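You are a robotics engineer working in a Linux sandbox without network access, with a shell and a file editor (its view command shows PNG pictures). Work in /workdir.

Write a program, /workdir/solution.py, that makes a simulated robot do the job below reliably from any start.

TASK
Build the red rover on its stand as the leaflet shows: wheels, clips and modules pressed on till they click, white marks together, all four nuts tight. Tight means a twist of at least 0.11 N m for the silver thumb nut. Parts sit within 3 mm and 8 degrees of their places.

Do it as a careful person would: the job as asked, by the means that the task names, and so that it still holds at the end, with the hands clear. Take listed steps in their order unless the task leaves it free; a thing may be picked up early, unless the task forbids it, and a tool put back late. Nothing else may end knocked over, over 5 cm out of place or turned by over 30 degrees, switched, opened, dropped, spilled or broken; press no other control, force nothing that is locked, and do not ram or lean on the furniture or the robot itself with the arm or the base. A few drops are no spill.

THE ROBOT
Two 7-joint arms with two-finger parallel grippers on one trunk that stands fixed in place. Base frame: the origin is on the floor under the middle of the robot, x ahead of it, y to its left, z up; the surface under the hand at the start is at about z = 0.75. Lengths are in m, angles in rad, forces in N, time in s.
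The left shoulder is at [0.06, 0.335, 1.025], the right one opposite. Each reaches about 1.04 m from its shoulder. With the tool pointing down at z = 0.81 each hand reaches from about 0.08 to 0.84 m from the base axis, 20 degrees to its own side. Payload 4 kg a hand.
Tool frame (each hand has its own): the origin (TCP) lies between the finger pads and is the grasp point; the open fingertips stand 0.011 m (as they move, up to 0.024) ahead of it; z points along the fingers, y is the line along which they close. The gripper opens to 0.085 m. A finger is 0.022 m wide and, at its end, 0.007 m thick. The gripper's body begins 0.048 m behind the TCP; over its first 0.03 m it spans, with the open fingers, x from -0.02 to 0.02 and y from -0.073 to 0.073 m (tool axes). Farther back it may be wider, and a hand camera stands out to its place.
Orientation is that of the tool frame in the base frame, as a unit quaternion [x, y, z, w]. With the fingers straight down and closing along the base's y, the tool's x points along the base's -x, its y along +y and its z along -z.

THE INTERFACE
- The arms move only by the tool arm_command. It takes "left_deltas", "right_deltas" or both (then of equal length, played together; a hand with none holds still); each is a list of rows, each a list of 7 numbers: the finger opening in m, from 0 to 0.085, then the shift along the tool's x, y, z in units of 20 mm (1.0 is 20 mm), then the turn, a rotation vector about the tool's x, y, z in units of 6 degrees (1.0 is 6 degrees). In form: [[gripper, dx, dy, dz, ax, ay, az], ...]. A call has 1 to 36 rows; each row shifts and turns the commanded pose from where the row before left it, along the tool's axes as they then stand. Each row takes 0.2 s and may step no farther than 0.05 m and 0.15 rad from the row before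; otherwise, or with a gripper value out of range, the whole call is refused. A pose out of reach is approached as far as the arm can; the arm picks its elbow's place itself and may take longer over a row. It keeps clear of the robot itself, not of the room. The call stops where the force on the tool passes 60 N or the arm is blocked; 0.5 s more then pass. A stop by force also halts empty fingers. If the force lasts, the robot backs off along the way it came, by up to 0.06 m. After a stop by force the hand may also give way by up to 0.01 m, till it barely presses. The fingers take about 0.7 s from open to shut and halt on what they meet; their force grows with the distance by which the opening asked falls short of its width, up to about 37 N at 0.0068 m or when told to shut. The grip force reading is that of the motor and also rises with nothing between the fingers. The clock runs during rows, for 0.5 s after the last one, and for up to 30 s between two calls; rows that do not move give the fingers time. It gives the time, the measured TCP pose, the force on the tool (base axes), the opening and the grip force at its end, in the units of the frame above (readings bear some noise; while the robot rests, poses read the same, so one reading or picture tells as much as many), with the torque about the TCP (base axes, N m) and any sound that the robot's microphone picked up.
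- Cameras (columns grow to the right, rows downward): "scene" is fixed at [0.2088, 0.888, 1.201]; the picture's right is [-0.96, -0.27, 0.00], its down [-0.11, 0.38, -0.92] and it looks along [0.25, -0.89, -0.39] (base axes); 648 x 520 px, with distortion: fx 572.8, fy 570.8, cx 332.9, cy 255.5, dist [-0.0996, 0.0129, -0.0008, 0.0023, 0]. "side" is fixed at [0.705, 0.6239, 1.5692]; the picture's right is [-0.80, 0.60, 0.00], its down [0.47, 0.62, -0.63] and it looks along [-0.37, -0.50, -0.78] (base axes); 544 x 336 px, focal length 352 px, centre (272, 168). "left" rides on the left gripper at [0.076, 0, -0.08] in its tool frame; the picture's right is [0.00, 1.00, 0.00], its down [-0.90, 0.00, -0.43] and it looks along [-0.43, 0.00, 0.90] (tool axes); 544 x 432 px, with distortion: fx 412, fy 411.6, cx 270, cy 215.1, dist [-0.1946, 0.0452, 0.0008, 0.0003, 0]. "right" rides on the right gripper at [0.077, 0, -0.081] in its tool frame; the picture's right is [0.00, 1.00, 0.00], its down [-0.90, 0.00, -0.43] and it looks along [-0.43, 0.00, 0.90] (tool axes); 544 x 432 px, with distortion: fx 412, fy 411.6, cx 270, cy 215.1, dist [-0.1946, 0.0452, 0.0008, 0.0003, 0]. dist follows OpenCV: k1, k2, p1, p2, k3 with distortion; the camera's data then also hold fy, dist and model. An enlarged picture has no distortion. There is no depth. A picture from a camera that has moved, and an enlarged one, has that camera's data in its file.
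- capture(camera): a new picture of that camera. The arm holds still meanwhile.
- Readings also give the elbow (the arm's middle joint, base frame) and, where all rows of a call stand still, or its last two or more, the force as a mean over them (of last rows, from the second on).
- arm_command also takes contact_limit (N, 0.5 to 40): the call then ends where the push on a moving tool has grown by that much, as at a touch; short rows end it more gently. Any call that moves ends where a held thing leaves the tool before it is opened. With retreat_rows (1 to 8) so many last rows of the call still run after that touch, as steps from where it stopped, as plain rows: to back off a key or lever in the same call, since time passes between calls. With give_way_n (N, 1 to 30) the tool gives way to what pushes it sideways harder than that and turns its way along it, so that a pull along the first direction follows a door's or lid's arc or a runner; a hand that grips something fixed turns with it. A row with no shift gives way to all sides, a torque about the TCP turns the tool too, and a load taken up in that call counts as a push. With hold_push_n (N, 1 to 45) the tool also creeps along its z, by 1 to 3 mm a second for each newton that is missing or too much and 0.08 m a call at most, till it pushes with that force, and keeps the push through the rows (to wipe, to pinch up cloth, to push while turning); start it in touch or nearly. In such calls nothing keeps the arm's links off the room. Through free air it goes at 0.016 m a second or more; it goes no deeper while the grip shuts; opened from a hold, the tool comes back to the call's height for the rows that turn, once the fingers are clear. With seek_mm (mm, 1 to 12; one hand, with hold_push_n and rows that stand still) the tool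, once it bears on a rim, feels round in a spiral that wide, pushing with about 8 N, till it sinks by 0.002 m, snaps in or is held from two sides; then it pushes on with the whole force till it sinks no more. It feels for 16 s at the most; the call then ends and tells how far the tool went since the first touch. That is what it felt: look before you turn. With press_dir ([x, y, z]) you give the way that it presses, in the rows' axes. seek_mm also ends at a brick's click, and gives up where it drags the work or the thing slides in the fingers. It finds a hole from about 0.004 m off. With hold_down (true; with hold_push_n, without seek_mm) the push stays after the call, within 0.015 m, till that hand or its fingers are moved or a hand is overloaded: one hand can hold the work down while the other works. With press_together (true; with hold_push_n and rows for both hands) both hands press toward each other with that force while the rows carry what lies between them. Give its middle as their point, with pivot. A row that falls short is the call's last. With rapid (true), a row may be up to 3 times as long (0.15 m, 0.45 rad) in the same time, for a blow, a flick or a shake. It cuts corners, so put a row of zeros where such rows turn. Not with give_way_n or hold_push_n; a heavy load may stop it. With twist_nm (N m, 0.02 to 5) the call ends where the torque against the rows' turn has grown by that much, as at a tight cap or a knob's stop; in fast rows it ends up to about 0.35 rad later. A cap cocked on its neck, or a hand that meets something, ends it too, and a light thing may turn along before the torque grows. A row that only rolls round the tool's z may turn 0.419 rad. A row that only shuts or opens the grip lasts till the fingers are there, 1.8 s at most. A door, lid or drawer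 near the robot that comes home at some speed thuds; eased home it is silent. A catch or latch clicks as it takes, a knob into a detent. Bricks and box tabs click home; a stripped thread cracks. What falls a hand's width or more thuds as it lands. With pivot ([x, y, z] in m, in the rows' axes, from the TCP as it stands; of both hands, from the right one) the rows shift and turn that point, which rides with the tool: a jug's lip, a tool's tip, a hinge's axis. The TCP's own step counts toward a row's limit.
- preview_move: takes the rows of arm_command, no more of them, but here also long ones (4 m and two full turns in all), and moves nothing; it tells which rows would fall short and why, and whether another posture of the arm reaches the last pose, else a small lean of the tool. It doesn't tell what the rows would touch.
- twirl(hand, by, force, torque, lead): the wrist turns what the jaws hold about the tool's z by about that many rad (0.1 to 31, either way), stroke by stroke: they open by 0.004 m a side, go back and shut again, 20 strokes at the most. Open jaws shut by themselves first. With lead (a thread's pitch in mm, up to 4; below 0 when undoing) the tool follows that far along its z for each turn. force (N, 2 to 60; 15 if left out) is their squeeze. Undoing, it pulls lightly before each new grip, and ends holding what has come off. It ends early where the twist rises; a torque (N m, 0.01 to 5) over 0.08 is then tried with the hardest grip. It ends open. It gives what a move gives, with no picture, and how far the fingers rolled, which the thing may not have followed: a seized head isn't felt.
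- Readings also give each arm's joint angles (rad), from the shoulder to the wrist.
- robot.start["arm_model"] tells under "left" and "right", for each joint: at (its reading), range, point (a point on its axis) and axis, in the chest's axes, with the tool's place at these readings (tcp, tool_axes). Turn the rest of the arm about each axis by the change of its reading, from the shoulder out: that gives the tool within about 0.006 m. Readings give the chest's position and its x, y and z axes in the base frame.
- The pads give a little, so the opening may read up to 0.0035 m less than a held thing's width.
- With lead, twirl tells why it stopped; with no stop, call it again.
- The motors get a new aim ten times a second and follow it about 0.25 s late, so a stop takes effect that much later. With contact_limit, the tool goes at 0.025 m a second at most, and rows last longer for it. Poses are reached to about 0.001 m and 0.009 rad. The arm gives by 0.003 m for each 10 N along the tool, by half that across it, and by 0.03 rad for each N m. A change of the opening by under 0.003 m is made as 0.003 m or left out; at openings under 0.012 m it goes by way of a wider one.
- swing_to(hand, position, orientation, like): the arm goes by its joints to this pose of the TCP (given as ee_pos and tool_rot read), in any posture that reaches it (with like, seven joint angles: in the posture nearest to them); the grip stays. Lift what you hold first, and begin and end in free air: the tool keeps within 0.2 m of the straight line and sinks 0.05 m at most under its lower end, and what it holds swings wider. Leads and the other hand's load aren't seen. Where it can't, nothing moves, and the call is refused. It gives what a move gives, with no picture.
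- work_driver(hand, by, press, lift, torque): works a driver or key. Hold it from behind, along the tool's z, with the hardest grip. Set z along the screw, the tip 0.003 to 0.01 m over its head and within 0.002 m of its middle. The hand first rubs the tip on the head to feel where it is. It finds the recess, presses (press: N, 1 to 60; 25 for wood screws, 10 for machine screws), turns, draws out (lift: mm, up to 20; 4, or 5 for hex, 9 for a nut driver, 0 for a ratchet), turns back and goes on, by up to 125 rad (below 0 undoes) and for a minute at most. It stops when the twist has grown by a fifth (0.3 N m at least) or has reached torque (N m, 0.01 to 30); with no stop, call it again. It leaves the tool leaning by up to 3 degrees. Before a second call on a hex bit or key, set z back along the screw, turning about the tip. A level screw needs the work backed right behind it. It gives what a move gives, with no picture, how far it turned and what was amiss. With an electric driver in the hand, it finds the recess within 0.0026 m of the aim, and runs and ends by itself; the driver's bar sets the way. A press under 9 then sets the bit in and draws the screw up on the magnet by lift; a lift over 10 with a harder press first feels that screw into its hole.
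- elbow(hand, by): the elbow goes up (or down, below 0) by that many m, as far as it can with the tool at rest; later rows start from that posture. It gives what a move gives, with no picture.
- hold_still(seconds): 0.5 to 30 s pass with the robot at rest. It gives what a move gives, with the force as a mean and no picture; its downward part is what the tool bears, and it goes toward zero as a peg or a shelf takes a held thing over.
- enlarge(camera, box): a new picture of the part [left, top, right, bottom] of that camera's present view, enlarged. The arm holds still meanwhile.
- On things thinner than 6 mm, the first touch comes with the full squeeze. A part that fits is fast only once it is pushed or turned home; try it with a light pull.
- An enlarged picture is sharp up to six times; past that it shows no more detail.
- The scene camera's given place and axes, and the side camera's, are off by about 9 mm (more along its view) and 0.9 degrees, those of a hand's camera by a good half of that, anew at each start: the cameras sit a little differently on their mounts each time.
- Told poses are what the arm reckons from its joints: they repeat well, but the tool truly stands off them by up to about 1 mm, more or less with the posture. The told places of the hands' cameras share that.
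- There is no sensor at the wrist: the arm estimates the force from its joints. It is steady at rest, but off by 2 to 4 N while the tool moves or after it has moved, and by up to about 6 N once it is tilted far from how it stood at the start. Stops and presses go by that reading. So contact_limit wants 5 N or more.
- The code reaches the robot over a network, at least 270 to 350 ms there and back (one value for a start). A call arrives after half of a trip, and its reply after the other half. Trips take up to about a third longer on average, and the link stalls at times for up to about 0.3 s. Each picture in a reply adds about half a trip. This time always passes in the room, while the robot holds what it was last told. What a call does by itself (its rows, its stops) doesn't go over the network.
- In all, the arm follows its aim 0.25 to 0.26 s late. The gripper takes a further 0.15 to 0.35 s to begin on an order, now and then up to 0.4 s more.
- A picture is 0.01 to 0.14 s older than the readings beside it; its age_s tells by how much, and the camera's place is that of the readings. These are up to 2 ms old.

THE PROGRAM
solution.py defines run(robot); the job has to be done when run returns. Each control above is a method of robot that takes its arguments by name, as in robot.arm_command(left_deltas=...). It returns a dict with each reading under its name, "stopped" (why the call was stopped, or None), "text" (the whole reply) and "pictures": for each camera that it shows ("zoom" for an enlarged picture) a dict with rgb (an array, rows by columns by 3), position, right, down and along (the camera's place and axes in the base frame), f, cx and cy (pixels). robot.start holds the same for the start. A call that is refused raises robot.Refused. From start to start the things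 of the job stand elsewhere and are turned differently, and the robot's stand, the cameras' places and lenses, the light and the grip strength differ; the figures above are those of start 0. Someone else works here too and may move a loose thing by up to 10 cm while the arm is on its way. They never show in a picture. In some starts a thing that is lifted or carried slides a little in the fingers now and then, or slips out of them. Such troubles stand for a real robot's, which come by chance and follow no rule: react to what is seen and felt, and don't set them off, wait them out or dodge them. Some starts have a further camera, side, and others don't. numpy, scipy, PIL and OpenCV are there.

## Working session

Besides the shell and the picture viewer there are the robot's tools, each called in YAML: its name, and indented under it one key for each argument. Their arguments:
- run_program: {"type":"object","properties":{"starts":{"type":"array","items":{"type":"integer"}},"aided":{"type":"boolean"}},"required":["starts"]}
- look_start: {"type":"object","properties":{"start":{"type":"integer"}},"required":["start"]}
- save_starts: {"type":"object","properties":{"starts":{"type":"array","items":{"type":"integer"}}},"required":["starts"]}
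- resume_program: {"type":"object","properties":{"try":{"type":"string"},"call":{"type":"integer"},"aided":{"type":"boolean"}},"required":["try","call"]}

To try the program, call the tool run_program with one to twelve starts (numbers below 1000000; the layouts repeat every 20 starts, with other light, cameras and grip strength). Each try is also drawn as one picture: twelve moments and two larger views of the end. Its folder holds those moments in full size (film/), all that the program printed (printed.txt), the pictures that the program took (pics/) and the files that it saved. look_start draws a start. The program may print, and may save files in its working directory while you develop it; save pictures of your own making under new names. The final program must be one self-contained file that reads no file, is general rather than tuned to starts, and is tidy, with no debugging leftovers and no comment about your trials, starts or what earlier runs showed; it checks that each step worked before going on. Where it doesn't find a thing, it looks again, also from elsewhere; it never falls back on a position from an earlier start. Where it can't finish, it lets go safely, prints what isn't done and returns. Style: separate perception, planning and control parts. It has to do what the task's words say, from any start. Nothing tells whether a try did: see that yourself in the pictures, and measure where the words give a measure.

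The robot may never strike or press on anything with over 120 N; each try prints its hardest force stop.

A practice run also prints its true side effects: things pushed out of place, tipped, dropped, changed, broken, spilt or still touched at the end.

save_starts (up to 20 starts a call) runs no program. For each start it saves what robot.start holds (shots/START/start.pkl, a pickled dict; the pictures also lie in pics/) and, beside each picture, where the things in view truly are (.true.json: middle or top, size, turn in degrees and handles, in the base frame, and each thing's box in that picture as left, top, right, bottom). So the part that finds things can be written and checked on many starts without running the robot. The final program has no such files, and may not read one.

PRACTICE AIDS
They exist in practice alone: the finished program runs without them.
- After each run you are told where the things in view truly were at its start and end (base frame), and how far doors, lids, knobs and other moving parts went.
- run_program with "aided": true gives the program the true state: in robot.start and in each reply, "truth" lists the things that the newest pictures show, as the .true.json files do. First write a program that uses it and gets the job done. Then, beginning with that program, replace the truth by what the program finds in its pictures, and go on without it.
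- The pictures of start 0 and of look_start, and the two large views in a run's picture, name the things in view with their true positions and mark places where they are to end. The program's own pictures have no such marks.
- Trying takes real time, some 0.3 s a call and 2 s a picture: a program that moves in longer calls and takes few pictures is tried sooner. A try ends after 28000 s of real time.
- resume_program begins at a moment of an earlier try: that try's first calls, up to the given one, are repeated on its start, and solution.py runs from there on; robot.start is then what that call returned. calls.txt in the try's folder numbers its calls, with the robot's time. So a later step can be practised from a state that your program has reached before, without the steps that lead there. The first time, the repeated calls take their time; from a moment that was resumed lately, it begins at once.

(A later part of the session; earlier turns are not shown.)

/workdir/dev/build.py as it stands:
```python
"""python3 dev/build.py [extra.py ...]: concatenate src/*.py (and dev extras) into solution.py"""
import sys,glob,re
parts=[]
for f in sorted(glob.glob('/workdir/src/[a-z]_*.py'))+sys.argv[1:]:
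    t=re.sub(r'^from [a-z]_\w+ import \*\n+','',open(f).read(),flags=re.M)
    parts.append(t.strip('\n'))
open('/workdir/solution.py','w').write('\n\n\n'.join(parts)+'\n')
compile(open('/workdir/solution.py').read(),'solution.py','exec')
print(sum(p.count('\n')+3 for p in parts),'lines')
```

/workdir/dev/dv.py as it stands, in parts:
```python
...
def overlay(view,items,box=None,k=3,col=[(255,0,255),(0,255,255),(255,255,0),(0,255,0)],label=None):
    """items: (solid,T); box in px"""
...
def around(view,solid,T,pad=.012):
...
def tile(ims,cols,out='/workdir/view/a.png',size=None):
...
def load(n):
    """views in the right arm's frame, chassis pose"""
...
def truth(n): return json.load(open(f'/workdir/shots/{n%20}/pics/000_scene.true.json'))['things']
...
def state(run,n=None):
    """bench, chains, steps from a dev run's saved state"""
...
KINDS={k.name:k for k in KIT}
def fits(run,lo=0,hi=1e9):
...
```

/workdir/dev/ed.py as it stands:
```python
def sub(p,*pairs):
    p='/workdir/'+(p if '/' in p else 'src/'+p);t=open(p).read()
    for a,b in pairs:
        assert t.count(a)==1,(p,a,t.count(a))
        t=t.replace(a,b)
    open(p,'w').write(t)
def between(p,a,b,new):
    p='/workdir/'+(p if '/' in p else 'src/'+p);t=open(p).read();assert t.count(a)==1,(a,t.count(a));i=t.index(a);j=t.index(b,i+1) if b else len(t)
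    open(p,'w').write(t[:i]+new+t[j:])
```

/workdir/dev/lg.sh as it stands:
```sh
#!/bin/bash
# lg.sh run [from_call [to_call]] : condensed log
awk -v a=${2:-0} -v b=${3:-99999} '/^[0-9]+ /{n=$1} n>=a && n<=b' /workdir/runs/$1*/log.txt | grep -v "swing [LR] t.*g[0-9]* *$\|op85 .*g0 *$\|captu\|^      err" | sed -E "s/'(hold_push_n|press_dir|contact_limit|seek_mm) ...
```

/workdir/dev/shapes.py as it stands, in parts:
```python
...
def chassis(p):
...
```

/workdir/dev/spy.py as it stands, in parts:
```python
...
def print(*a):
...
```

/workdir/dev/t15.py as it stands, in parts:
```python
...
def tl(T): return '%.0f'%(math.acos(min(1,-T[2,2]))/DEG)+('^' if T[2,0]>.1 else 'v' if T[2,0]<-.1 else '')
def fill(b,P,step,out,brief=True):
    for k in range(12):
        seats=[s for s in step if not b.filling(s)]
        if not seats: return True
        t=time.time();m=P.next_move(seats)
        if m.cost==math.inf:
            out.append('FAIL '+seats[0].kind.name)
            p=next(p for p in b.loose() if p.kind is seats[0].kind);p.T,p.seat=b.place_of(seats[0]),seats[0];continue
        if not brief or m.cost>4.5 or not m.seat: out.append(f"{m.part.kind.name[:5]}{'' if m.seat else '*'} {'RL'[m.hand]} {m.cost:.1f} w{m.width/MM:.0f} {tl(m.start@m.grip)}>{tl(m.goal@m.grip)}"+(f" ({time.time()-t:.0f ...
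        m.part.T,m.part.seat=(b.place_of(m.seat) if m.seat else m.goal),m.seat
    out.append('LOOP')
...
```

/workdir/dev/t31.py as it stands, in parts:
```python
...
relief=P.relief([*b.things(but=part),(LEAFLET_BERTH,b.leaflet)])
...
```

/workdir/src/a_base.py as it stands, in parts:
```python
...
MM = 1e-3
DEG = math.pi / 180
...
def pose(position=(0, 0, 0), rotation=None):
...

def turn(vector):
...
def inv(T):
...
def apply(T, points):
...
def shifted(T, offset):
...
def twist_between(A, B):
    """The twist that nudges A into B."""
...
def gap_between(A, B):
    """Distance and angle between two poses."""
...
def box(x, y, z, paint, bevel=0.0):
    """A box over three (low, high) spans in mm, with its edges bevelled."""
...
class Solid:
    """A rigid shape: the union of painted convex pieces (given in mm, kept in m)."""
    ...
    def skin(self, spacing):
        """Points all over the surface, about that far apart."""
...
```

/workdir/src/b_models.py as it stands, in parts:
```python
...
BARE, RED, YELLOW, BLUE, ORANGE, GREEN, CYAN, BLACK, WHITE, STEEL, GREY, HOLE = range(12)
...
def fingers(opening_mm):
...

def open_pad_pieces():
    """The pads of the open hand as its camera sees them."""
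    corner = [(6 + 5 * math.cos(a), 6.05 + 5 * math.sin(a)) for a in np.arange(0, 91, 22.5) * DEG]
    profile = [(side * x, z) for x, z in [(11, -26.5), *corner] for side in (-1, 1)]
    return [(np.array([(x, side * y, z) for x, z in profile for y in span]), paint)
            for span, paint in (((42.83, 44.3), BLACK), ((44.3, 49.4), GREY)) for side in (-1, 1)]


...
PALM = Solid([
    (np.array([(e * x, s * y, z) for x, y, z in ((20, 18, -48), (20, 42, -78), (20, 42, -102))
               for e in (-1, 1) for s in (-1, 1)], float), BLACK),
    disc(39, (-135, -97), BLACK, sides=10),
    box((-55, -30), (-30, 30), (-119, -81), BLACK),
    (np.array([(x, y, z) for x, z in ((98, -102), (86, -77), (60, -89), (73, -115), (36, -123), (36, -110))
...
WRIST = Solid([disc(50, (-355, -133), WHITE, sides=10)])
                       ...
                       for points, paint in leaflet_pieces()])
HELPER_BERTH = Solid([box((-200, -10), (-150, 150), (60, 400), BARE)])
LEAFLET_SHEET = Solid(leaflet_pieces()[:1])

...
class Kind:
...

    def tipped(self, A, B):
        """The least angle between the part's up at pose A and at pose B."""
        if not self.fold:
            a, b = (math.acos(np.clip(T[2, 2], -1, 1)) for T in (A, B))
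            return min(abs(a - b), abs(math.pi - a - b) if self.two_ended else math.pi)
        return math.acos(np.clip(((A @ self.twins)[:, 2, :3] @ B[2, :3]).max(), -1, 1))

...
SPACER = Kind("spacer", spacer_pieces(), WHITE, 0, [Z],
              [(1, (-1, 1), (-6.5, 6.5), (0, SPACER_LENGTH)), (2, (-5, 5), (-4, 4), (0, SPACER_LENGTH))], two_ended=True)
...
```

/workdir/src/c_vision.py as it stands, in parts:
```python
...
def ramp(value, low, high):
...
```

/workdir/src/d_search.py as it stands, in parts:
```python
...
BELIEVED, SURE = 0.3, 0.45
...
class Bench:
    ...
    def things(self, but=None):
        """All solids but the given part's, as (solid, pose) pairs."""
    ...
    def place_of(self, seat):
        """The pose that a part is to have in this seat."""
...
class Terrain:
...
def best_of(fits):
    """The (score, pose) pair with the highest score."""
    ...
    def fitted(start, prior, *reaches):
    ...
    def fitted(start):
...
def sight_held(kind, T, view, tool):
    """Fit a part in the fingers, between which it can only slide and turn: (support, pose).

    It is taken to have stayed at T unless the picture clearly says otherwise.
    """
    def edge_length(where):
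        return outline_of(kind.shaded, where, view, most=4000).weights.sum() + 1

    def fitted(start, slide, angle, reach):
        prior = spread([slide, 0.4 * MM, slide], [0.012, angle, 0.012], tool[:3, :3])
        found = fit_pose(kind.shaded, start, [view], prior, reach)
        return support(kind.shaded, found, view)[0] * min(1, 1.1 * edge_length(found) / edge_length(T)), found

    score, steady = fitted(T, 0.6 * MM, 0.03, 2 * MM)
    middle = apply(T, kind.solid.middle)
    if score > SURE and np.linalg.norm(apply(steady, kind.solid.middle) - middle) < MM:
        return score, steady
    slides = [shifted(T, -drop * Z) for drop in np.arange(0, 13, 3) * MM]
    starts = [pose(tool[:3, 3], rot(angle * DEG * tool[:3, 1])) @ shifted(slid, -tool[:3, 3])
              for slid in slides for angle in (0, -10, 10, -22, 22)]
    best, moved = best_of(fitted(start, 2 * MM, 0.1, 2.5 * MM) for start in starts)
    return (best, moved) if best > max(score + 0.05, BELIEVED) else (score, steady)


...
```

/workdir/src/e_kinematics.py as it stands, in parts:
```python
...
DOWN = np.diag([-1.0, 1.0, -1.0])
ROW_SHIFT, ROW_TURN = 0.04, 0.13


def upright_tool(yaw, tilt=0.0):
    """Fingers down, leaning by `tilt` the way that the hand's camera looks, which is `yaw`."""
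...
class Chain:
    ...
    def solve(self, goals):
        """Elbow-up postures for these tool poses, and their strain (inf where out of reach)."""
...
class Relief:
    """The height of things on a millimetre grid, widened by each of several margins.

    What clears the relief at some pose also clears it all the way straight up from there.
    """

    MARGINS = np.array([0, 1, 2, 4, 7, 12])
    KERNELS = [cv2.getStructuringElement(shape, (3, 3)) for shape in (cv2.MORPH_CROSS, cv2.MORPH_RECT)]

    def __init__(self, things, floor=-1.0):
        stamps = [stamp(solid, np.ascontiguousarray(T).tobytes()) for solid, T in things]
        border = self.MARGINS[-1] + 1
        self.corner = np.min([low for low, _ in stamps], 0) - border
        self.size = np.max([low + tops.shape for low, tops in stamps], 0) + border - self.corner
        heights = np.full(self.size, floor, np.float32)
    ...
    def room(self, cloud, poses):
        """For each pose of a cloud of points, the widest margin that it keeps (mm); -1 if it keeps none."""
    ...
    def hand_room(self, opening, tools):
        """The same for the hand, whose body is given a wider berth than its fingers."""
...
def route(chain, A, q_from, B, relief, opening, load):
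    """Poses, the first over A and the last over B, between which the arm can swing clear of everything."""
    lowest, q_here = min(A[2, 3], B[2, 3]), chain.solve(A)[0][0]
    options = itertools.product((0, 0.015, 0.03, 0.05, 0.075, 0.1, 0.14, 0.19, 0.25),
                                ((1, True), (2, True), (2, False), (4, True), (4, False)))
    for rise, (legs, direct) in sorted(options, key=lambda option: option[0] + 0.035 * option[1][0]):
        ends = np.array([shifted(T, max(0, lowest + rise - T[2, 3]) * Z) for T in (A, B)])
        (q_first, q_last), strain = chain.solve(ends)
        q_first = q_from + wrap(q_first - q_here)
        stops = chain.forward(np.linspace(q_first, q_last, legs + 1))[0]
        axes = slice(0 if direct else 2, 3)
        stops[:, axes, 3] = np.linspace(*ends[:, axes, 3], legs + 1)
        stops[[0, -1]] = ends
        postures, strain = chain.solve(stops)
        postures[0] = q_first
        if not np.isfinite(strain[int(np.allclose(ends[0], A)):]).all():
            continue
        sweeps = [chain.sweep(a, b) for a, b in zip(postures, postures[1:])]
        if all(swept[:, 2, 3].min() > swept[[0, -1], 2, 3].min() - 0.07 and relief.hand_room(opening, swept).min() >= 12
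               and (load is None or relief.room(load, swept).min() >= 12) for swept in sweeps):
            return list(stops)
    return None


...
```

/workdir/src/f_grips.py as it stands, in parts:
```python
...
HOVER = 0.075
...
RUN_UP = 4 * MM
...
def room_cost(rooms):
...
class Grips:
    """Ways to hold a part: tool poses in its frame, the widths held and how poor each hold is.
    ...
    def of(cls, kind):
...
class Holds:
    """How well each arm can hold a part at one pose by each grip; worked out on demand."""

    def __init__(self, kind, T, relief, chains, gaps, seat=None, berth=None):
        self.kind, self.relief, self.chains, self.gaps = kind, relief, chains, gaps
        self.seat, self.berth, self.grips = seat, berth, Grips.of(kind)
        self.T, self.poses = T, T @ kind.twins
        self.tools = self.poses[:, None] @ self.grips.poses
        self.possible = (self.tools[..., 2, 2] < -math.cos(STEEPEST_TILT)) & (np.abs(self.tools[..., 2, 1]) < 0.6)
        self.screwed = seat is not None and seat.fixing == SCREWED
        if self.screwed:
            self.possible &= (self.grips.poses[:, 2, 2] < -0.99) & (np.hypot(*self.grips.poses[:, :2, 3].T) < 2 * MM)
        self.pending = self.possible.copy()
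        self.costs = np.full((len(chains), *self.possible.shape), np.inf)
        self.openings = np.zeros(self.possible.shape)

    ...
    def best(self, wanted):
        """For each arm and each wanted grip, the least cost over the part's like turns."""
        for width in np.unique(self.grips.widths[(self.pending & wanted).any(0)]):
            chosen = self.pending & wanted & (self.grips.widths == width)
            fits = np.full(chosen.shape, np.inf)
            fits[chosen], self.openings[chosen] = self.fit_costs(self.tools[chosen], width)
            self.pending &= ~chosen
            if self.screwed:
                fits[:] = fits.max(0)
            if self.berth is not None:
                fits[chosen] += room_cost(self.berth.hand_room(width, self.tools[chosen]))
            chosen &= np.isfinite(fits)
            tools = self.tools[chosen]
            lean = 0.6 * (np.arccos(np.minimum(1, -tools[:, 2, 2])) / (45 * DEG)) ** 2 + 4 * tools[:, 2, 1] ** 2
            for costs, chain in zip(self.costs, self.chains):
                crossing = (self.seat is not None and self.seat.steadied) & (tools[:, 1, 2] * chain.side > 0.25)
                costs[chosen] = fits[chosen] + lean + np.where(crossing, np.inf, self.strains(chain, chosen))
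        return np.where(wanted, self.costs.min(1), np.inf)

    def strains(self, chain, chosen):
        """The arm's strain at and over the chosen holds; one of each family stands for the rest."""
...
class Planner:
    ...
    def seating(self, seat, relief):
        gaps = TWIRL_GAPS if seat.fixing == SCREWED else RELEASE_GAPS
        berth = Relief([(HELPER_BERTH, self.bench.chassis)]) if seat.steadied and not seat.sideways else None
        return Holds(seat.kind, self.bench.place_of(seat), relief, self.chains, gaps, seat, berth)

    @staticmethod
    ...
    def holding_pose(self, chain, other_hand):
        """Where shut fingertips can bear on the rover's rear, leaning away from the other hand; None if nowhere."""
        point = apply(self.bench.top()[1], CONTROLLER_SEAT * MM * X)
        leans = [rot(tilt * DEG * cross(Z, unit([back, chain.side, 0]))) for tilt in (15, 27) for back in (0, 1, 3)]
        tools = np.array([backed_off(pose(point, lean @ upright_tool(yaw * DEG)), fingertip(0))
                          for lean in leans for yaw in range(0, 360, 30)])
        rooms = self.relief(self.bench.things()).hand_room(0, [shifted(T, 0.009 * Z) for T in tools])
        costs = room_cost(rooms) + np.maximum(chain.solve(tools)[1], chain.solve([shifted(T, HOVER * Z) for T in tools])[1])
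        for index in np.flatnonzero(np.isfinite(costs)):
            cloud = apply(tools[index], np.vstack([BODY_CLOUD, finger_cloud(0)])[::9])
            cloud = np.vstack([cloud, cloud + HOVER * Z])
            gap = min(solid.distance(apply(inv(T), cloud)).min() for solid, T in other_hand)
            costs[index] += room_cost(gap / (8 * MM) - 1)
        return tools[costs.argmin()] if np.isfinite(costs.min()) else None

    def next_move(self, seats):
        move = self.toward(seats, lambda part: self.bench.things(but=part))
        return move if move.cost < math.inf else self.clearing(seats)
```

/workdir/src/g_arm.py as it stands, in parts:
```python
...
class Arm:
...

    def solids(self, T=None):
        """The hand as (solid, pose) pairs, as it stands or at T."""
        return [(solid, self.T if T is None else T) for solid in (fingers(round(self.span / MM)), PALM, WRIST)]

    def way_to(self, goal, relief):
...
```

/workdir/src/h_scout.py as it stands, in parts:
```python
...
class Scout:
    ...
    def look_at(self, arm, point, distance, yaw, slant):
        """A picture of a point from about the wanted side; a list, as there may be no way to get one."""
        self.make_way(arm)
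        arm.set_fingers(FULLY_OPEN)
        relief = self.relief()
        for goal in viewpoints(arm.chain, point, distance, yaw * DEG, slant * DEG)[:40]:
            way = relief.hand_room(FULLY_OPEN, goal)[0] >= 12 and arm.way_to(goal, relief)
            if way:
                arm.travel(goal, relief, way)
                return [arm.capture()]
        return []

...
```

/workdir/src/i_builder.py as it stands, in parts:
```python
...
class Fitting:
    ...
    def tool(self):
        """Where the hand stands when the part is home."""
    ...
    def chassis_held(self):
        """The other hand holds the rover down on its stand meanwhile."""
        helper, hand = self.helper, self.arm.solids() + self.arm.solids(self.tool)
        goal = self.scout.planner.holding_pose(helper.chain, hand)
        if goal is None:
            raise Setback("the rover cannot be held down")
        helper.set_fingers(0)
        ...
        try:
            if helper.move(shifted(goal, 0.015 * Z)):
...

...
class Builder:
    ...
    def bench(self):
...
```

```bash
cd /workdir/dev && export OMP_NUM_THREADS=1 && W=200 ./lg.sh 022_start32 100 125 | head -40; python3 - <<'E'
from dv import *
for t in truth(32): print(t)
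E
```

```text
101 R x1 op0 d[-0. -0.1 34.9] t294 p[384.6 99.5 820.1] F[ 0.9 0.3 -0.6] w64.8 g41 
 held motor 0.58 tool axes [-0.4 -0.1 -0.3 1.1 0.3 -0.1]
104 R x1 op0 d[ 0.4 -0.3 19.6] t297 p[385.7 99.8 801.3] F[ 1.6 0.2 -0.4] w64.8 g40 
105 R x1 op0 d[ 0.3 0.5 20.9] t299 p[385.7 100.8 795.2] F[-1.9 -2.5 7.5] w46.8 g4 {contact_limit: 8.0} stopped in row 1: TOUCH 
107 R x2 op0 d[ -0.1 -0.2 -40. ] t302 p[384.8 99.8 830.4] F[-0.2 0.7 -2.5] w9.2 g41 
## Trying again: the motor has left the fingers.
 inspect motor 0.06 [-0.4 0.4 -0.4 -0.4 -2.7 -2.9]
 find motor near | 0.57 [398.5 108.2 774.5] up[0. 0. 1.] 2s
=== motor seat [-33.5 46. 11.2] R cost 4.2 w65 open[77. 70.] 30^>60v from [398.5 108.2 764.5] to [ 493.5 -126.4 791.7] (0s)
 sight motor 0.65 [-0.2 0.3 0.1 -0.2 -0.2 3.3]
121 R x1 op77 d[0. 0. 0.] t349 p[408.3 92.2 855.3] F[-1.3 -0.2 -1.7] w77.2 g0 
122 R x1 op77 d[-11.9 -0.1 21.9] t350 p[407.5 93.3 830.6] F[-1.8 0.6 0.5] w77.2 g0 
123 R x2 op77 d[-25.5 0.1 43.3] t353 p[408.1 92.6 779.7] F[-0.6 -1.2 -0.3] w77.2 g0 {contact_limit: 8.0} 
124 R x1 op0 d[0. 0. 0.] t355 p[408.1 92.5 780.2] F[-1. -1.6 -0.3] w64.8 g41 
125 R x3 op0 d[ 50.3 0.1 -86.4] t356 p[406.9 92.9 880.5] F[-0.5 0.5 -0.6] w64.8 g41 
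{'name': 'gear motor', 'centre': [0.512, -0.203, 0.775], 'size': [0.065, 0.022, 0.039], 'yaw': 127.0, 'tilt': 0, 'foot_top_z': [0.755, 0.794], 'box': [391, 293, 433, 321]}
{'name': 'gear motor', 'centre': [0.549, 0.03, 0.775], 'size': [0.065, 0.022, 0.039], 'yaw': 7.0, 'tilt': 0, 'foot_top_z': [0.755, 0.794], 'box': [376, 253, 412, 269]}
{'name': 'rover battery', 'centre': [0.519, 0.108, 0.766], 'size': [0.068, 0.034, 0.022], 'yaw': -92.0, 'tilt': 0, 'foot_top_z': [0.755, 0.777], 'box': [357, 248, 381, 267]}
{'name': 'deck spacer', 'centre': [0.496, 0.29, 0.776], 'size': [0.013, 0.013, 0.042], 'yaw': 3.0, 'tilt': 0, 'foot_top_z': [0.755, 0.797], 'box': [337, 224, 343, 242]}
{'name': 'deck spacer', 'centre': [0.459, 0.318, 0.776], 'size': [0.013, 0.013, 0.042], 'yaw': 21.0, 'tilt': 0, 'foot_top_z': [0.755, 0.797], 'box': [320, 222, 325, 241]}
{'name': 'deck spacer', 'centre': [0.517, 0.327, 0.776], 'size': [0.013, 0.013, 0.042], 'yaw': -134.0, 'tilt': 0, 'foot_top_z': [0.755, 0.797], 'box': [343, 220, 349, 239]}
{'name': 'deck spacer', 'centre': [0.551, 0.188, 0.776], 'size': [0.013, 0.013, 0.042], 'yaw': -64.0, 'tilt': 0, 'foot_top_z': [0.755, 0.797], 'box': [372, 232, 378, 251]}
{'name': 'rover deck', 'centre': [0.459, -0.496, 0.774], 'size': [0.2, 0.126, 0.024], 'yaw': 122.0, 'tilt': 6, 'foot_top_z': [0.75, 0.798], 'box': [341, 347, 559, 476]}
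{'name': 'drive wheel', 'centre': [0.39, -0.201, 0.766], 'size': [0.056, 0.056, 0.022], 'yaw': 48.0, 'tilt': 0, 'foot_top_z': [0.755, 0.777], 'box': [314, 301, 353, 327]}
{'name': 'drive wheel', 'centre': [0.433, 0.173, 0.766], 'size': [0.056, 0.056, 0.022], 'yaw': 100.0, 'tilt': 0, 'foot_top_z': [0.755, 0.777], 'box': [308, 243, 336, 260]}
{'name': 'motor clip', 'centre': [0.298, -0.375, 0.756], 'size': [0.012, 0.026, 0.028], 'yaw': -23.0, 'tilt': 90, 'foot_top_z': [0.75, 0.762], 'box': [272, 365, 300, 385]}
{'name': 'motor clip', 'centre': [0.565, -0.197, 0.761], 'size': [0.012, 0.026, 0.028], 'yaw': -22.0, 'tilt': 90, 'foot_top_z': [0.755, 0.767], 'box': [434, 301, 453, 314]}
{'name': 'silver thumb nut', 'centre': [0.67, 0.184, 0.757], 'size': [0.022, 0.022, 0.014], 'yaw': 142.0, 'tilt': 0, 'foot_top_z': [0.75, 0.764], 'box': [423, 243, 431, 252]}
{'name': 'silver thumb nut', 'centre': [0.619, 0.323, 0.757], 'size': [0.022, 0.022, 0.014], 'yaw': -175.0, 'tilt': 0, 'foot_top_z': [0.75, 0.764], 'box': [384, 231, 393, 239]}
{'name': 'silver thumb nut', 'centre': [0.331, 0.284, 0.762], 'size': [0.022, 0.022, 0.014], 'yaw': -104.0, 'tilt': 0, 'foot_top_z': [0.755, 0.769], 'box': [264, 240, 273, 248]}
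{'name': 'silver thumb nut', 'centre': [0.421, 0.357, 0.757], 'size': [0.022, 0.022, 0.014], 'yaw': 77.0, 'tilt': 0, 'foot_top_z': [0.75, 0.764], 'box': [300, 233, 309, 237]}
```

```bash
cd /workdir/dev && export OMP_NUM_THREADS=1 && grep -n "captu" ../runs/022_start32/log.txt | sed -n 20,32p
```

```text
43:63 captu L pic20   
45:66 captu L pic21   
59:69 captu L pic22   
69:78 captu L pic23   
73:81 captu L pic24   
85:90 captu L pic25   
90:94 captu R pic26   
100:103 captu R pic27   
109:111 captu R pic28   
111:114 captu R pic29   
113:117 captu R pic30   
118:120 captu R pic31   
128:129 captu R pic32   
```

```bash
cd /workdir/dev && export OMP_NUM_THREADS=1 && python3 - <<'E'
from dv import *
F=[f for f in fits('022_start32',94,120) if f[0]=='pic']
tile([overlay(f[2],[],None,1,label=str(f[1])) for f in F],3)
E
```

```text
(no output)
```

View /workdir/view/a.png

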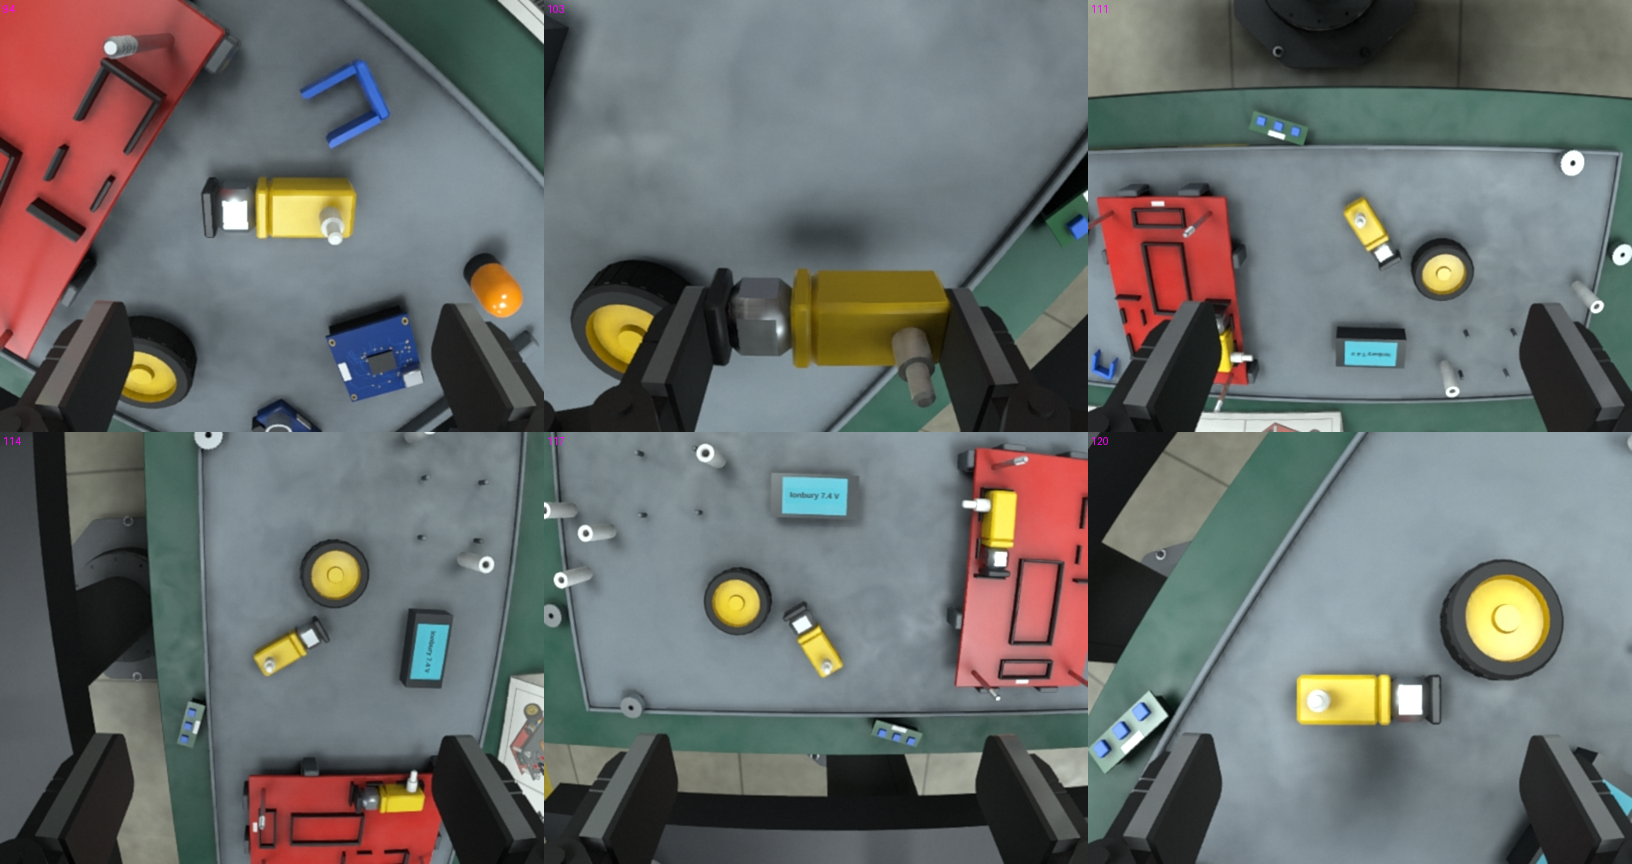

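```bash
cd /workdir/dev && export OMP_NUM_THREADS=1 && python3 - <<'E'
from ed import *
sub('b_models.py',
('HELPER_BERTH = Solid([box((-200, -10), (-150, 150), (60, 400), BARE)])\n',''),
('''    def tipped(self, A, B):''','''    def squared(self, T):
        """The same placing; a round part is rolled about its axis till its y lies level."""
        return T if self.fold or abs(T[2, 2]) > 0.996 else T @ turn(math.atan2(T[2, 1], T[2, 0]) * Z)

    def tipped(self, A, B):'''),
('''def open_pad_pieces():''','''def hand_solids(opening, T):
    """The hand as (solid, pose) pairs."""
    return [(solid, T) for solid in (fingers(round(opening / MM)), PALM, WRIST)]


def open_pad_pieces():'''))
sub('g_arm.py',('''    def solids(self, T=None):
        """The hand as (solid, pose) pairs, as it stands or at T."""
        return [(solid, self.T if T is None else T) for solid in (fingers(round(self.span / MM)), PALM, WRIST)]
''','''    def solids(self):
        return hand_solids(self.span, self.T)
'''))
sub('i_builder.py',('self.arm.solids() + self.arm.solids(self.tool)','self.arm.solids() + hand_solids(self.arm.span, self.tool)'))
sub('f_grips.py',
('gaps, seat=None, berth=None):','gaps, seat=None, berths=(None, None)):'),
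('self.seat, self.berth, self.grips = seat, berth, Grips.of(kind)','self.seat, self.berths, self.grips = seat, berths, Grips.of(kind)'),
('self.T, self.poses = T, T @ kind.twins','self.T, self.poses = T, kind.squared(T) @ kind.twins'),
('''            if self.berth is not None:
                fits[chosen] += room_cost(self.berth.hand_room(width, self.tools[chosen]))
''',''),
('''            for costs, chain in zip(self.costs, self.chains):
                crossing = (self.seat is not None and self.seat.steadied) & (tools[:, 1, 2] * chain.side > 0.25)
                costs[chosen] = fits[chosen] + lean + np.where(crossing, np.inf, self.strains(chain, chosen))
''','''            for costs, chain, berth in zip(self.costs, self.chains, self.berths):
                crowding = (self.seat is not None and self.seat.steadied) & (tools[:, 1, 2] * chain.side > 0.25)
                if berth is not None:
                    crowding |= berth.hand_room(width, tools) < WIDE_BERTH
                costs[chosen] = fits[chosen] + lean + np.where(crowding, np.inf, self.strains(chain, chosen))
'''),
('''        berth = Relief([(HELPER_BERTH, self.bench.chassis)]) if seat.steadied and not seat.sideways else None
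        return Holds(seat.kind, self.bench.place_of(seat), relief, self.chains, gaps, seat, berth)
''','''        berths = self.helper_berths(seat) if seat.steadied and not seat.sideways else (None, None)
        return Holds(seat.kind, self.bench.place_of(seat), relief, self.chains, gaps, seat, berths)

    @functools.lru_cache(4)
    def helper_berths(self, seat):
        """For each arm, the space that it must leave to the other hand, which steadies the rover meanwhile."""
        over_seat = pose(self.bench.place_of(seat)[:3, 3], DOWN)
        holds = [self.holding_pose(chain, [(WRIST, over_seat)]) for chain in self.chains[::-1]]
        return [Relief([placed for way in (X, Y, -X, -Y)
                        for placed in hand_solids(0, shifted(over_seat if T is None else T, Z + 6 * MM * way))])
                for T in holds]
'''),
('''        costs = room_cost(rooms) + np.maximum(chain.solve(tools)[1], chain.solve([shifted(T, HOVER * Z) for T in tools])[1])
''','''        hovers = [shifted(T, HOVER * Z) for T in tools]
        costs = room_cost(rooms) + np.maximum(chain.solve(tools)[1], chain.solve(hovers)[1])
        costs[self.relief([*self.bench.things(), *other_hand]).hand_room(0, hovers) < WIDE_BERTH] = np.inf
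'''),
('''    def next_move(self, seats):
''','''    def next_move(self, seats):
        self.helper_berths.cache_clear()
'''))
sub('e_kinematics.py',
('ROW_SHIFT, ROW_TURN = 0.04, 0.13\n','ROW_SHIFT, ROW_TURN = 0.04, 0.13\nWIDE_BERTH = 12\n'),
('MARGINS = np.array([0, 1, 2, 4, 7, 12])','MARGINS = np.array([0, 1, 2, 4, 7, WIDE_BERTH])'),
('''        if all(swept[:, 2, 3].min() > swept[[0, -1], 2, 3].min() - 0.07 and relief.hand_room(opening, swept).min() >= 12
               and (load is None or relief.room(load, swept).min() >= 12) for swept in sweeps):''',
'''        if all(swept[:, 2, 3].min() > swept[[0, -1], 2, 3].min() - 0.07
               and relief.hand_room(opening, swept).min() >= WIDE_BERTH
               and (load is None or relief.room(load, swept).min() >= WIDE_BERTH) for swept in sweeps):'''))
sub('h_scout.py',('goal)[0] >= 12 and','goal)[0] >= WIDE_BERTH and'))
E
python3 build.py; python3 t31.py 022_start32 | head -8; cat > t33.py <<'E'
from t15 import *
for run in sys.argv[1:]:
    b,chains,steps=state(*[int(a) if a.isdigit() and len(a)<5 else a for a in run.split(':')]);P=Planner(b,chains);out=[];t0=time.time()
    for step in steps: fill(b,P,step,out,False)
    print(run,'%.0fs'%(time.time()-t0),' | '.join(out),flush=True)
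E
python3 t33.py 022_start32 022_start42 022_start35
```

```text
2489 lines
[[ 0.37   0.482  0.794  0.441]
 [ 0.483  0.63  -0.608  0.13 ]
 [-0.793  0.609 -0.     0.761]
 [ 0.     0.     0.     1.   ]] [array([0.086, 0.048, 0.   ])] [ 0.462 -0.081  0.78 ]
2460 600
Counter({(42, 90): 456, (13, 90): 36, (13, 75): 28, (13, 105): 28, (13, 45): 12, (13, 135): 12, (13, 60): 8, (13, 120): 8, (13, 30): 6, (13, 150): 6})
Counter({(13, 45): 180, (13, 135): 180, (13, 60): 160, (13, 30): 160, (13, 120): 160, (13, 150): 160, (13, 15): 120, (13, 165): 120, (13, 0): 22, (13, 180): 22})
[array([[1., 0., 0., 0.],
022_start32 8s space R 5.1 w13 45^>45v | deck R 0.1 w50 6>0 | nut L 1.3 w22 0>0 | nut L 1.8 w22 0>0 | nut L 1.0 w22 0>0 | nut R 2.8 w22 0>0 | beaco R 0.4 w20 0>0 | sonar* R 5.0 w44 45v>45^ | sonar L 0.1 w17 0>0 | contr R 2.5 w44 0>0
022_start42 3s space R 4.7 w13 30^>60v | deck R 0.2 w14 15v>15v | nut L 1.5 w22 0>0 | nut L 1.2 w22 0>0 | nut L 1.0 w22 0>0 | nut L 4.0 w22 0>0 | beaco L 4.3 w20 45^>45v | sonar L 0.9 w17 16^>15^ | contr R 2.5 w44 0>0
022_start35 10s space R 1.0 w13 15v>15v | deck R 0.1 w14 8^>0 | nut L 1.2 w22 0>0 | nut L 1.6 w22 0>0 | nut R 2.2 w22 5>0 | nut* L 4.6 w22 0>0 | nut R 1.7 w22 0>0 | beaco R 4.4 w20 45v>45^ | sonar* R 6.0 w44 45v>45^ | sonar R 0.1 w17 0>0 | contr R 2.4 w44 0>0
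```

```bash
cd /workdir/dev && export OMP_NUM_THREADS=1 && python3 - <<'E'
from ed import *
sub('dev/t15.py',("        m.part.T,m.part.seat=","""        out+=routes(b,P,m)
        m.part.T,m.part.seat="""),
("def fill(","""def parkpose(ch): return pose([0.3,0.55*ch.side,1.1],upright_tool((-100 if ch.side>0 else -170)*DEG))
def routes(b,P,m):
    ch,hc=P.chains[m.hand],P.chains[1-m.hand];out=[];name=m.part.kind.name[:5]
    def way(c,A,B,rel,w,load=None): return route(c,A,c.solve(A)[0][0],B,rel,w,load)
    A=m.start@m.grip;rel=P.relief(b.things())
    if not way(ch,parkpose(ch),shifted(A,HOVER*Z),rel,.085): out.append('NOPICK '+name)
    things=b.things(but=m.part);rel=P.relief(things);load=apply(inv(m.grip),m.part.kind.solid.skin(5*MM));tool=m.goal@m.grip
    B=shifted(tool,.04*Z) if not m.seat else shifted(tool,.03*Z-b.chassis[:3,:3]@m.seat.way*(RUN_UP+m.seat.depth))
    if not way(ch,A,B,rel,m.width,load): out.append('NOCARRY '+name)
    if not way(ch,shifted(tool,HOVER*Z),parkpose(ch),P.relief(things+[(m.part.kind.solid,m.goal)]),.085): out.append('NOPARK '+name)
    if m.seat and m.seat.steadied:
        hand=hand_solids(m.width,B)+hand_solids(m.width,tool);T=P.holding_pose(hc,hand)
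        if T is None: out.append('NOHOLD '+name)
        else:
            rel=P.relief(things+hand)
            if not way(hc,parkpose(hc),shifted(T,HOVER*Z),rel,0): out.append('NOHOLDWAY '+name)
            if not way(hc,shifted(T,HOVER*Z),parkpose(hc),rel,0): out.append('NOHOLDBACK '+name)
    return out
def fill("""))
E
(python3 t15.py 0 4 5 6 7 8 9 10 11 12 > /tmp/a.txt 2>&1 &); python3 t15.py 13 14 15 16 17 18 19 21 22 23; sleep 20; cat /tmp/a.txt
```

```text
13 50s motor R 4.7 w65 30^>60v | motor* R 7.5 w22 0>0 (13s) | clip L 4.8 w26 45^>45v | clip* R 8.6 w26 0>0 | clip L 4.8 w26 45^>45v | nut* R 6.3 w22 13^>15v | sonar* R 6.0 w44 45v>45^
14 40s motor R 4.5 w65 30v>60^ | motor L 6.8 w65 60^>30v | clip* R 7.4 w26 45^>45v (10s) | clip* R 8.7 w26 1>0 | clip L 5.0 w26 45^>45v | nut* L 5.2 w22 3>0
15 33s motor L 5.0 w65 32v>60^ | motor* L 5.9 w65 45^>45v | clip* R 7.3 w26 30v>60^ | nut* L 4.8 w22 3>0 | nut* L 4.6 w22 0>0 | sonar* R 5.9 w44 45v>45^
16 28s motor R 4.7 w65 45^>45v | clip R 6.2 w26 45^>45v | clip* R 8.5 w28 0>0 | clip L 5.1 w26 45^>45v | beaco R 5.0 w20 45v>45^ | sonar* R 6.3 w44 30v>60^
17 40s motor* R 7.5 w65 0>0 (9s) | clip* L 6.9 w26 30v>60^ | clip* R 8.6 w26 0>0 | beaco R 5.3 w20 30v>60^
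18 38s motor R 6.1 w65 45^>45v | motor* R 7.4 w22 0>0 | clip* L 7.2 w26 45v>45^ | beaco* R 5.2 w20 15^>15^ | nut* L 4.6 w22 0>0 | sonar* L 7.9 w44 15v>15v
19 32s motor L 6.2 w65 60^>30v | motor* L 5.7 w65 30v>60^ | clip* L 8.5 w28 2>0
21 24s motor R 4.8 w65 45v>45^ | clip R 6.8 w26 45v>45^ | clip* L 6.9 w26 30v>60^
22 31s motor* L 6.3 w65 60^>30v | clip* L 8.0 w26 1>0 | clip L 4.6 w26 45^>45v | nut* R 4.9 w22 17^>15^ | beaco L 4.6 w20 30^>60v
23 30s motor L 4.9 w65 30^>60v | motor* R 7.4 w22 0>0 | clip L 6.7 w26 45v>45^ | beaco* R 5.5 w34 15v>0 | sonar* L 6.2 w44 31v>60^
peak 216.74
0 43s motor R 4.7 w65 45^>45v | motor* L 7.9 w65 0>0 (11s) | sonar* R 5.3 w44 45v>45^
4 48s motor* L 7.4 w22 0>0 (10s) | clip* L 8.2 w28 0>0 (9s) | nut* L 5.1 w22 14v>15v | sonar* L 6.7 w44 30v>60^
5 52s motor* R 7.5 w22 0>0 | clip* R 7.1 w26 30v>60^ (16s) | clip* R 8.7 w28 0>0 | clip L 4.8 w26 45^>45v | nut* L 5.1 w22 15^>15^ | nut* L 5.1 w22 15^>15^
6 69s motor L 4.6 w65 45^>45v | motor* R 7.5 w22 0>0 | clip* L 8.1 w28 0>0 (22s) | clip* L 8.6 w28 1>0 | contr* R 3.9 w44 0>0 | nut* L 6.3 w22 15v>15v | beaco* R 8.4 w20 0>0 | sonar* R 5.5 w44 45v>45^
7 63s motor R 5.6 w65 30v>60^ | motor* R 7.5 w22 0>0 | clip* R 8.2 w26 0>0 (30s) | clip L 4.7 w26 45^>45v | clip* R 9.8 w28 0>0 | clip L 5.0 w26 45^>45v
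8 44s motor L 4.6 w65 45^>45v | motor* R 7.6 w22 15v>15v (12s) | clip R 6.6 w26 45^>45v | clip* R 9.6 w26 0>0 | clip L 4.9 w26 60^>30v | sonar* R 3.5 w44 15^>15^ | nut* L 5.5 w22 8v>15^ | sonar* R 6.4 w44 15^>15^
9 31s motor R 5.1 w65 30v>60^ | motor R 7.1 w65 30v>60^ | sonar* R 9.4 w29 0>0
```

```bash
cd /workdir/dev && export OMP_NUM_THREADS=1 && cat /tmp/a.txt | tail -4; python3 - <<'E'
from ed import *
sub('d_search.py',
('''    It is taken to have stayed at T unless the picture clearly says otherwise.
''','''    It is taken to have stayed at T unless the picture says otherwise, the more clearly the farther it has turned.
'''),
('''    best, moved = best_of(fitted(start, 2 * MM, 0.1, 2.5 * MM) for start in starts)
    return (best, moved) if best > max(score + 0.05, BELIEVED) else (score, steady)
''','''    fits = [fitted(start, 2 * MM, 0.1, 2.5 * MM) for start in starts]
    return best_of([(score, steady)] + [(rival - 0.05 - 0.15 * ramp(gap_between(T, moved)[1], 0.1, 0.35), moved)
                                        for rival, moved in fits if rival > BELIEVED])
'''))
E
python3 build.py; cat > t34.py <<'E'
from dv import *
for run in sys.argv[1:]:
    for tag,n,v,items in fits(run):
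        if tag!='held': continue
        (k,T0),(_,T1)=items;tool=v.blockers[0][1]
        if k is not SPACER and gap_between(T0,T1)[0]<.0017 and gap_between(T0,T1)[1]<.045: continue
        s,T=sight_held(k,T0,v,tool)
        if gap_between(T,T1)[0]>.0003 or gap_between(T0,T)[0]>.0017 or gap_between(T0,T)[1]>.045: print(run,n,k.name,'%.2f'%s,(twist_between(T0,T).reshape(2,3)@tool[:3,:3]).ravel()*1e3,'was',(twist_between(T0,T1).reshape(2,3)@tool[:3,:3]).ravel()[[0,2,4]]*1e3)
E
python3 t34.py 022_start{32,33,35,37,42}
```

```text
6 69s motor L 4.6 w65 45^>45v | motor* R 7.5 w22 0>0 | clip* L 8.1 w28 0>0 (22s) | clip* L 8.6 w28 1>0 | contr* R 3.9 w44 0>0 | nut* L 6.3 w22 15v>15v | beaco* R 8.4 w20 0>0 | sonar* R 5.5 w44 45v>45^
7 63s motor R 5.6 w65 30v>60^ | motor* R 7.5 w22 0>0 | clip* R 8.2 w26 0>0 (30s) | clip L 4.7 w26 45^>45v | clip* R 9.8 w28 0>0 | clip L 5.0 w26 45^>45v
8 44s motor L 4.6 w65 45^>45v | motor* R 7.6 w22 15v>15v (12s) | clip R 6.6 w26 45^>45v | clip* R 9.6 w26 0>0 | clip L 4.9 w26 60^>30v | sonar* R 3.5 w44 15^>15^ | nut* L 5.5 w22 8v>15^ | sonar* R 6.4 w44 15^>15^
9 31s motor R 5.1 w65 30v>60^ | motor R 7.1 w65 30v>60^ | sonar* R 9.4 w29 0>0
2490 lines
022_start32 78 motor 0.55 [ -0.636  -0.061  -0.276   2.054 -55.002  -1.201] was [ -0.636  -0.276 -55.002]
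022_start33 443 spacer 0.34 [-1.482 -0.119  2.111  1.435 14.694 -0.311] was [-1.482  2.111 14.694]
022_start35 142 motor 0.54 [  0.561  -0.032   3.318  -0.554 -79.151  -0.075] was [  0.561   3.318 -79.151]
022_start37 120 motor 0.48 [ -1.505   0.073   2.837  -3.314 -33.066  -3.588] was [ -1.505   2.837 -33.066]
022_start37 540 deck 0.56 [-0.193  0.059  5.298 -4.342 -6.393 -1.052] was [-0.193  5.298 -6.393]
022_start37 729 sonar 0.53 [ 0.154  0.165  4.144 -1.398 -2.19  -1.863] was [ 0.154  4.144 -2.19 ]
022_start42 103 motor 0.42 [  0.801  -0.958   2.714   0.561 -12.107  -5.741] was [  0.801   2.714 -12.107]
022_start42 400 spacer 0.43 [ 0.016 -0.022 -0.025  0.471 -2.592  0.057] was [ -17.118   -4.016 -387.877]
022_start42 448 spacer 0.41 [ 0.018  0.016 -0.016  0.407 -0.015  0.145] was [ -17.68    -4.293 -402.566]
```

```bash
cd /workdir/dev && export OMP_NUM_THREADS=1 && cat > t35.py <<'E'
from dv import *
out=[]
for d in sorted(glob.glob('../runs/022_*')):
    run=d.split('/')[-1]
    for tag,n,v,items in fits(run):
        if items and items[-1][0].name in('line sensor','sonar','controller','beacon'):
            out.append((run,tag,n,v,items[-1][0].name,items[-1][1]))
for o in out: o[3].blockers=[(next(k for k in range(90) if fingers(k) is s),T) for s,T in o[3].blockers] if not isinstance(o[3].blockers[0][0],int) else o[3].blockers
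pickle.dump(out,open('mods.pkl','wb'));print(len(out))
E
python3 t35.py; cat > t36.py <<'E'
from dv import *
D=pickle.load(open('mods.pkl','rb'));name=sys.argv[1];ims=[]
for o in D: o[3].blockers=[(fingers(k),T) for k,T in o[3].blockers] if isinstance(o[3].blockers[0][0],int) else o[3].blockers
if __name__=='__main__':
  for tag in('sight','held','inspect'):
    E=[o for o in D if o[4]==name and o[1]==tag]
    for run,_,n,v,_,T in E[int(sys.argv[2])::max(1,len(E)//2)][:2]:
        k=KINDS[name];b=around(v,k.solid,T,.004);s=420/(b[2]-b[0])
        ims+=[overlay(v,[],b,s,label=f'{run} {n} {tag}'),overlay(v,[(k.solid,T)],b,s)]
  tile(ims,4)
E
python3 t36.py "line sensor" 0
```

```text
148
```

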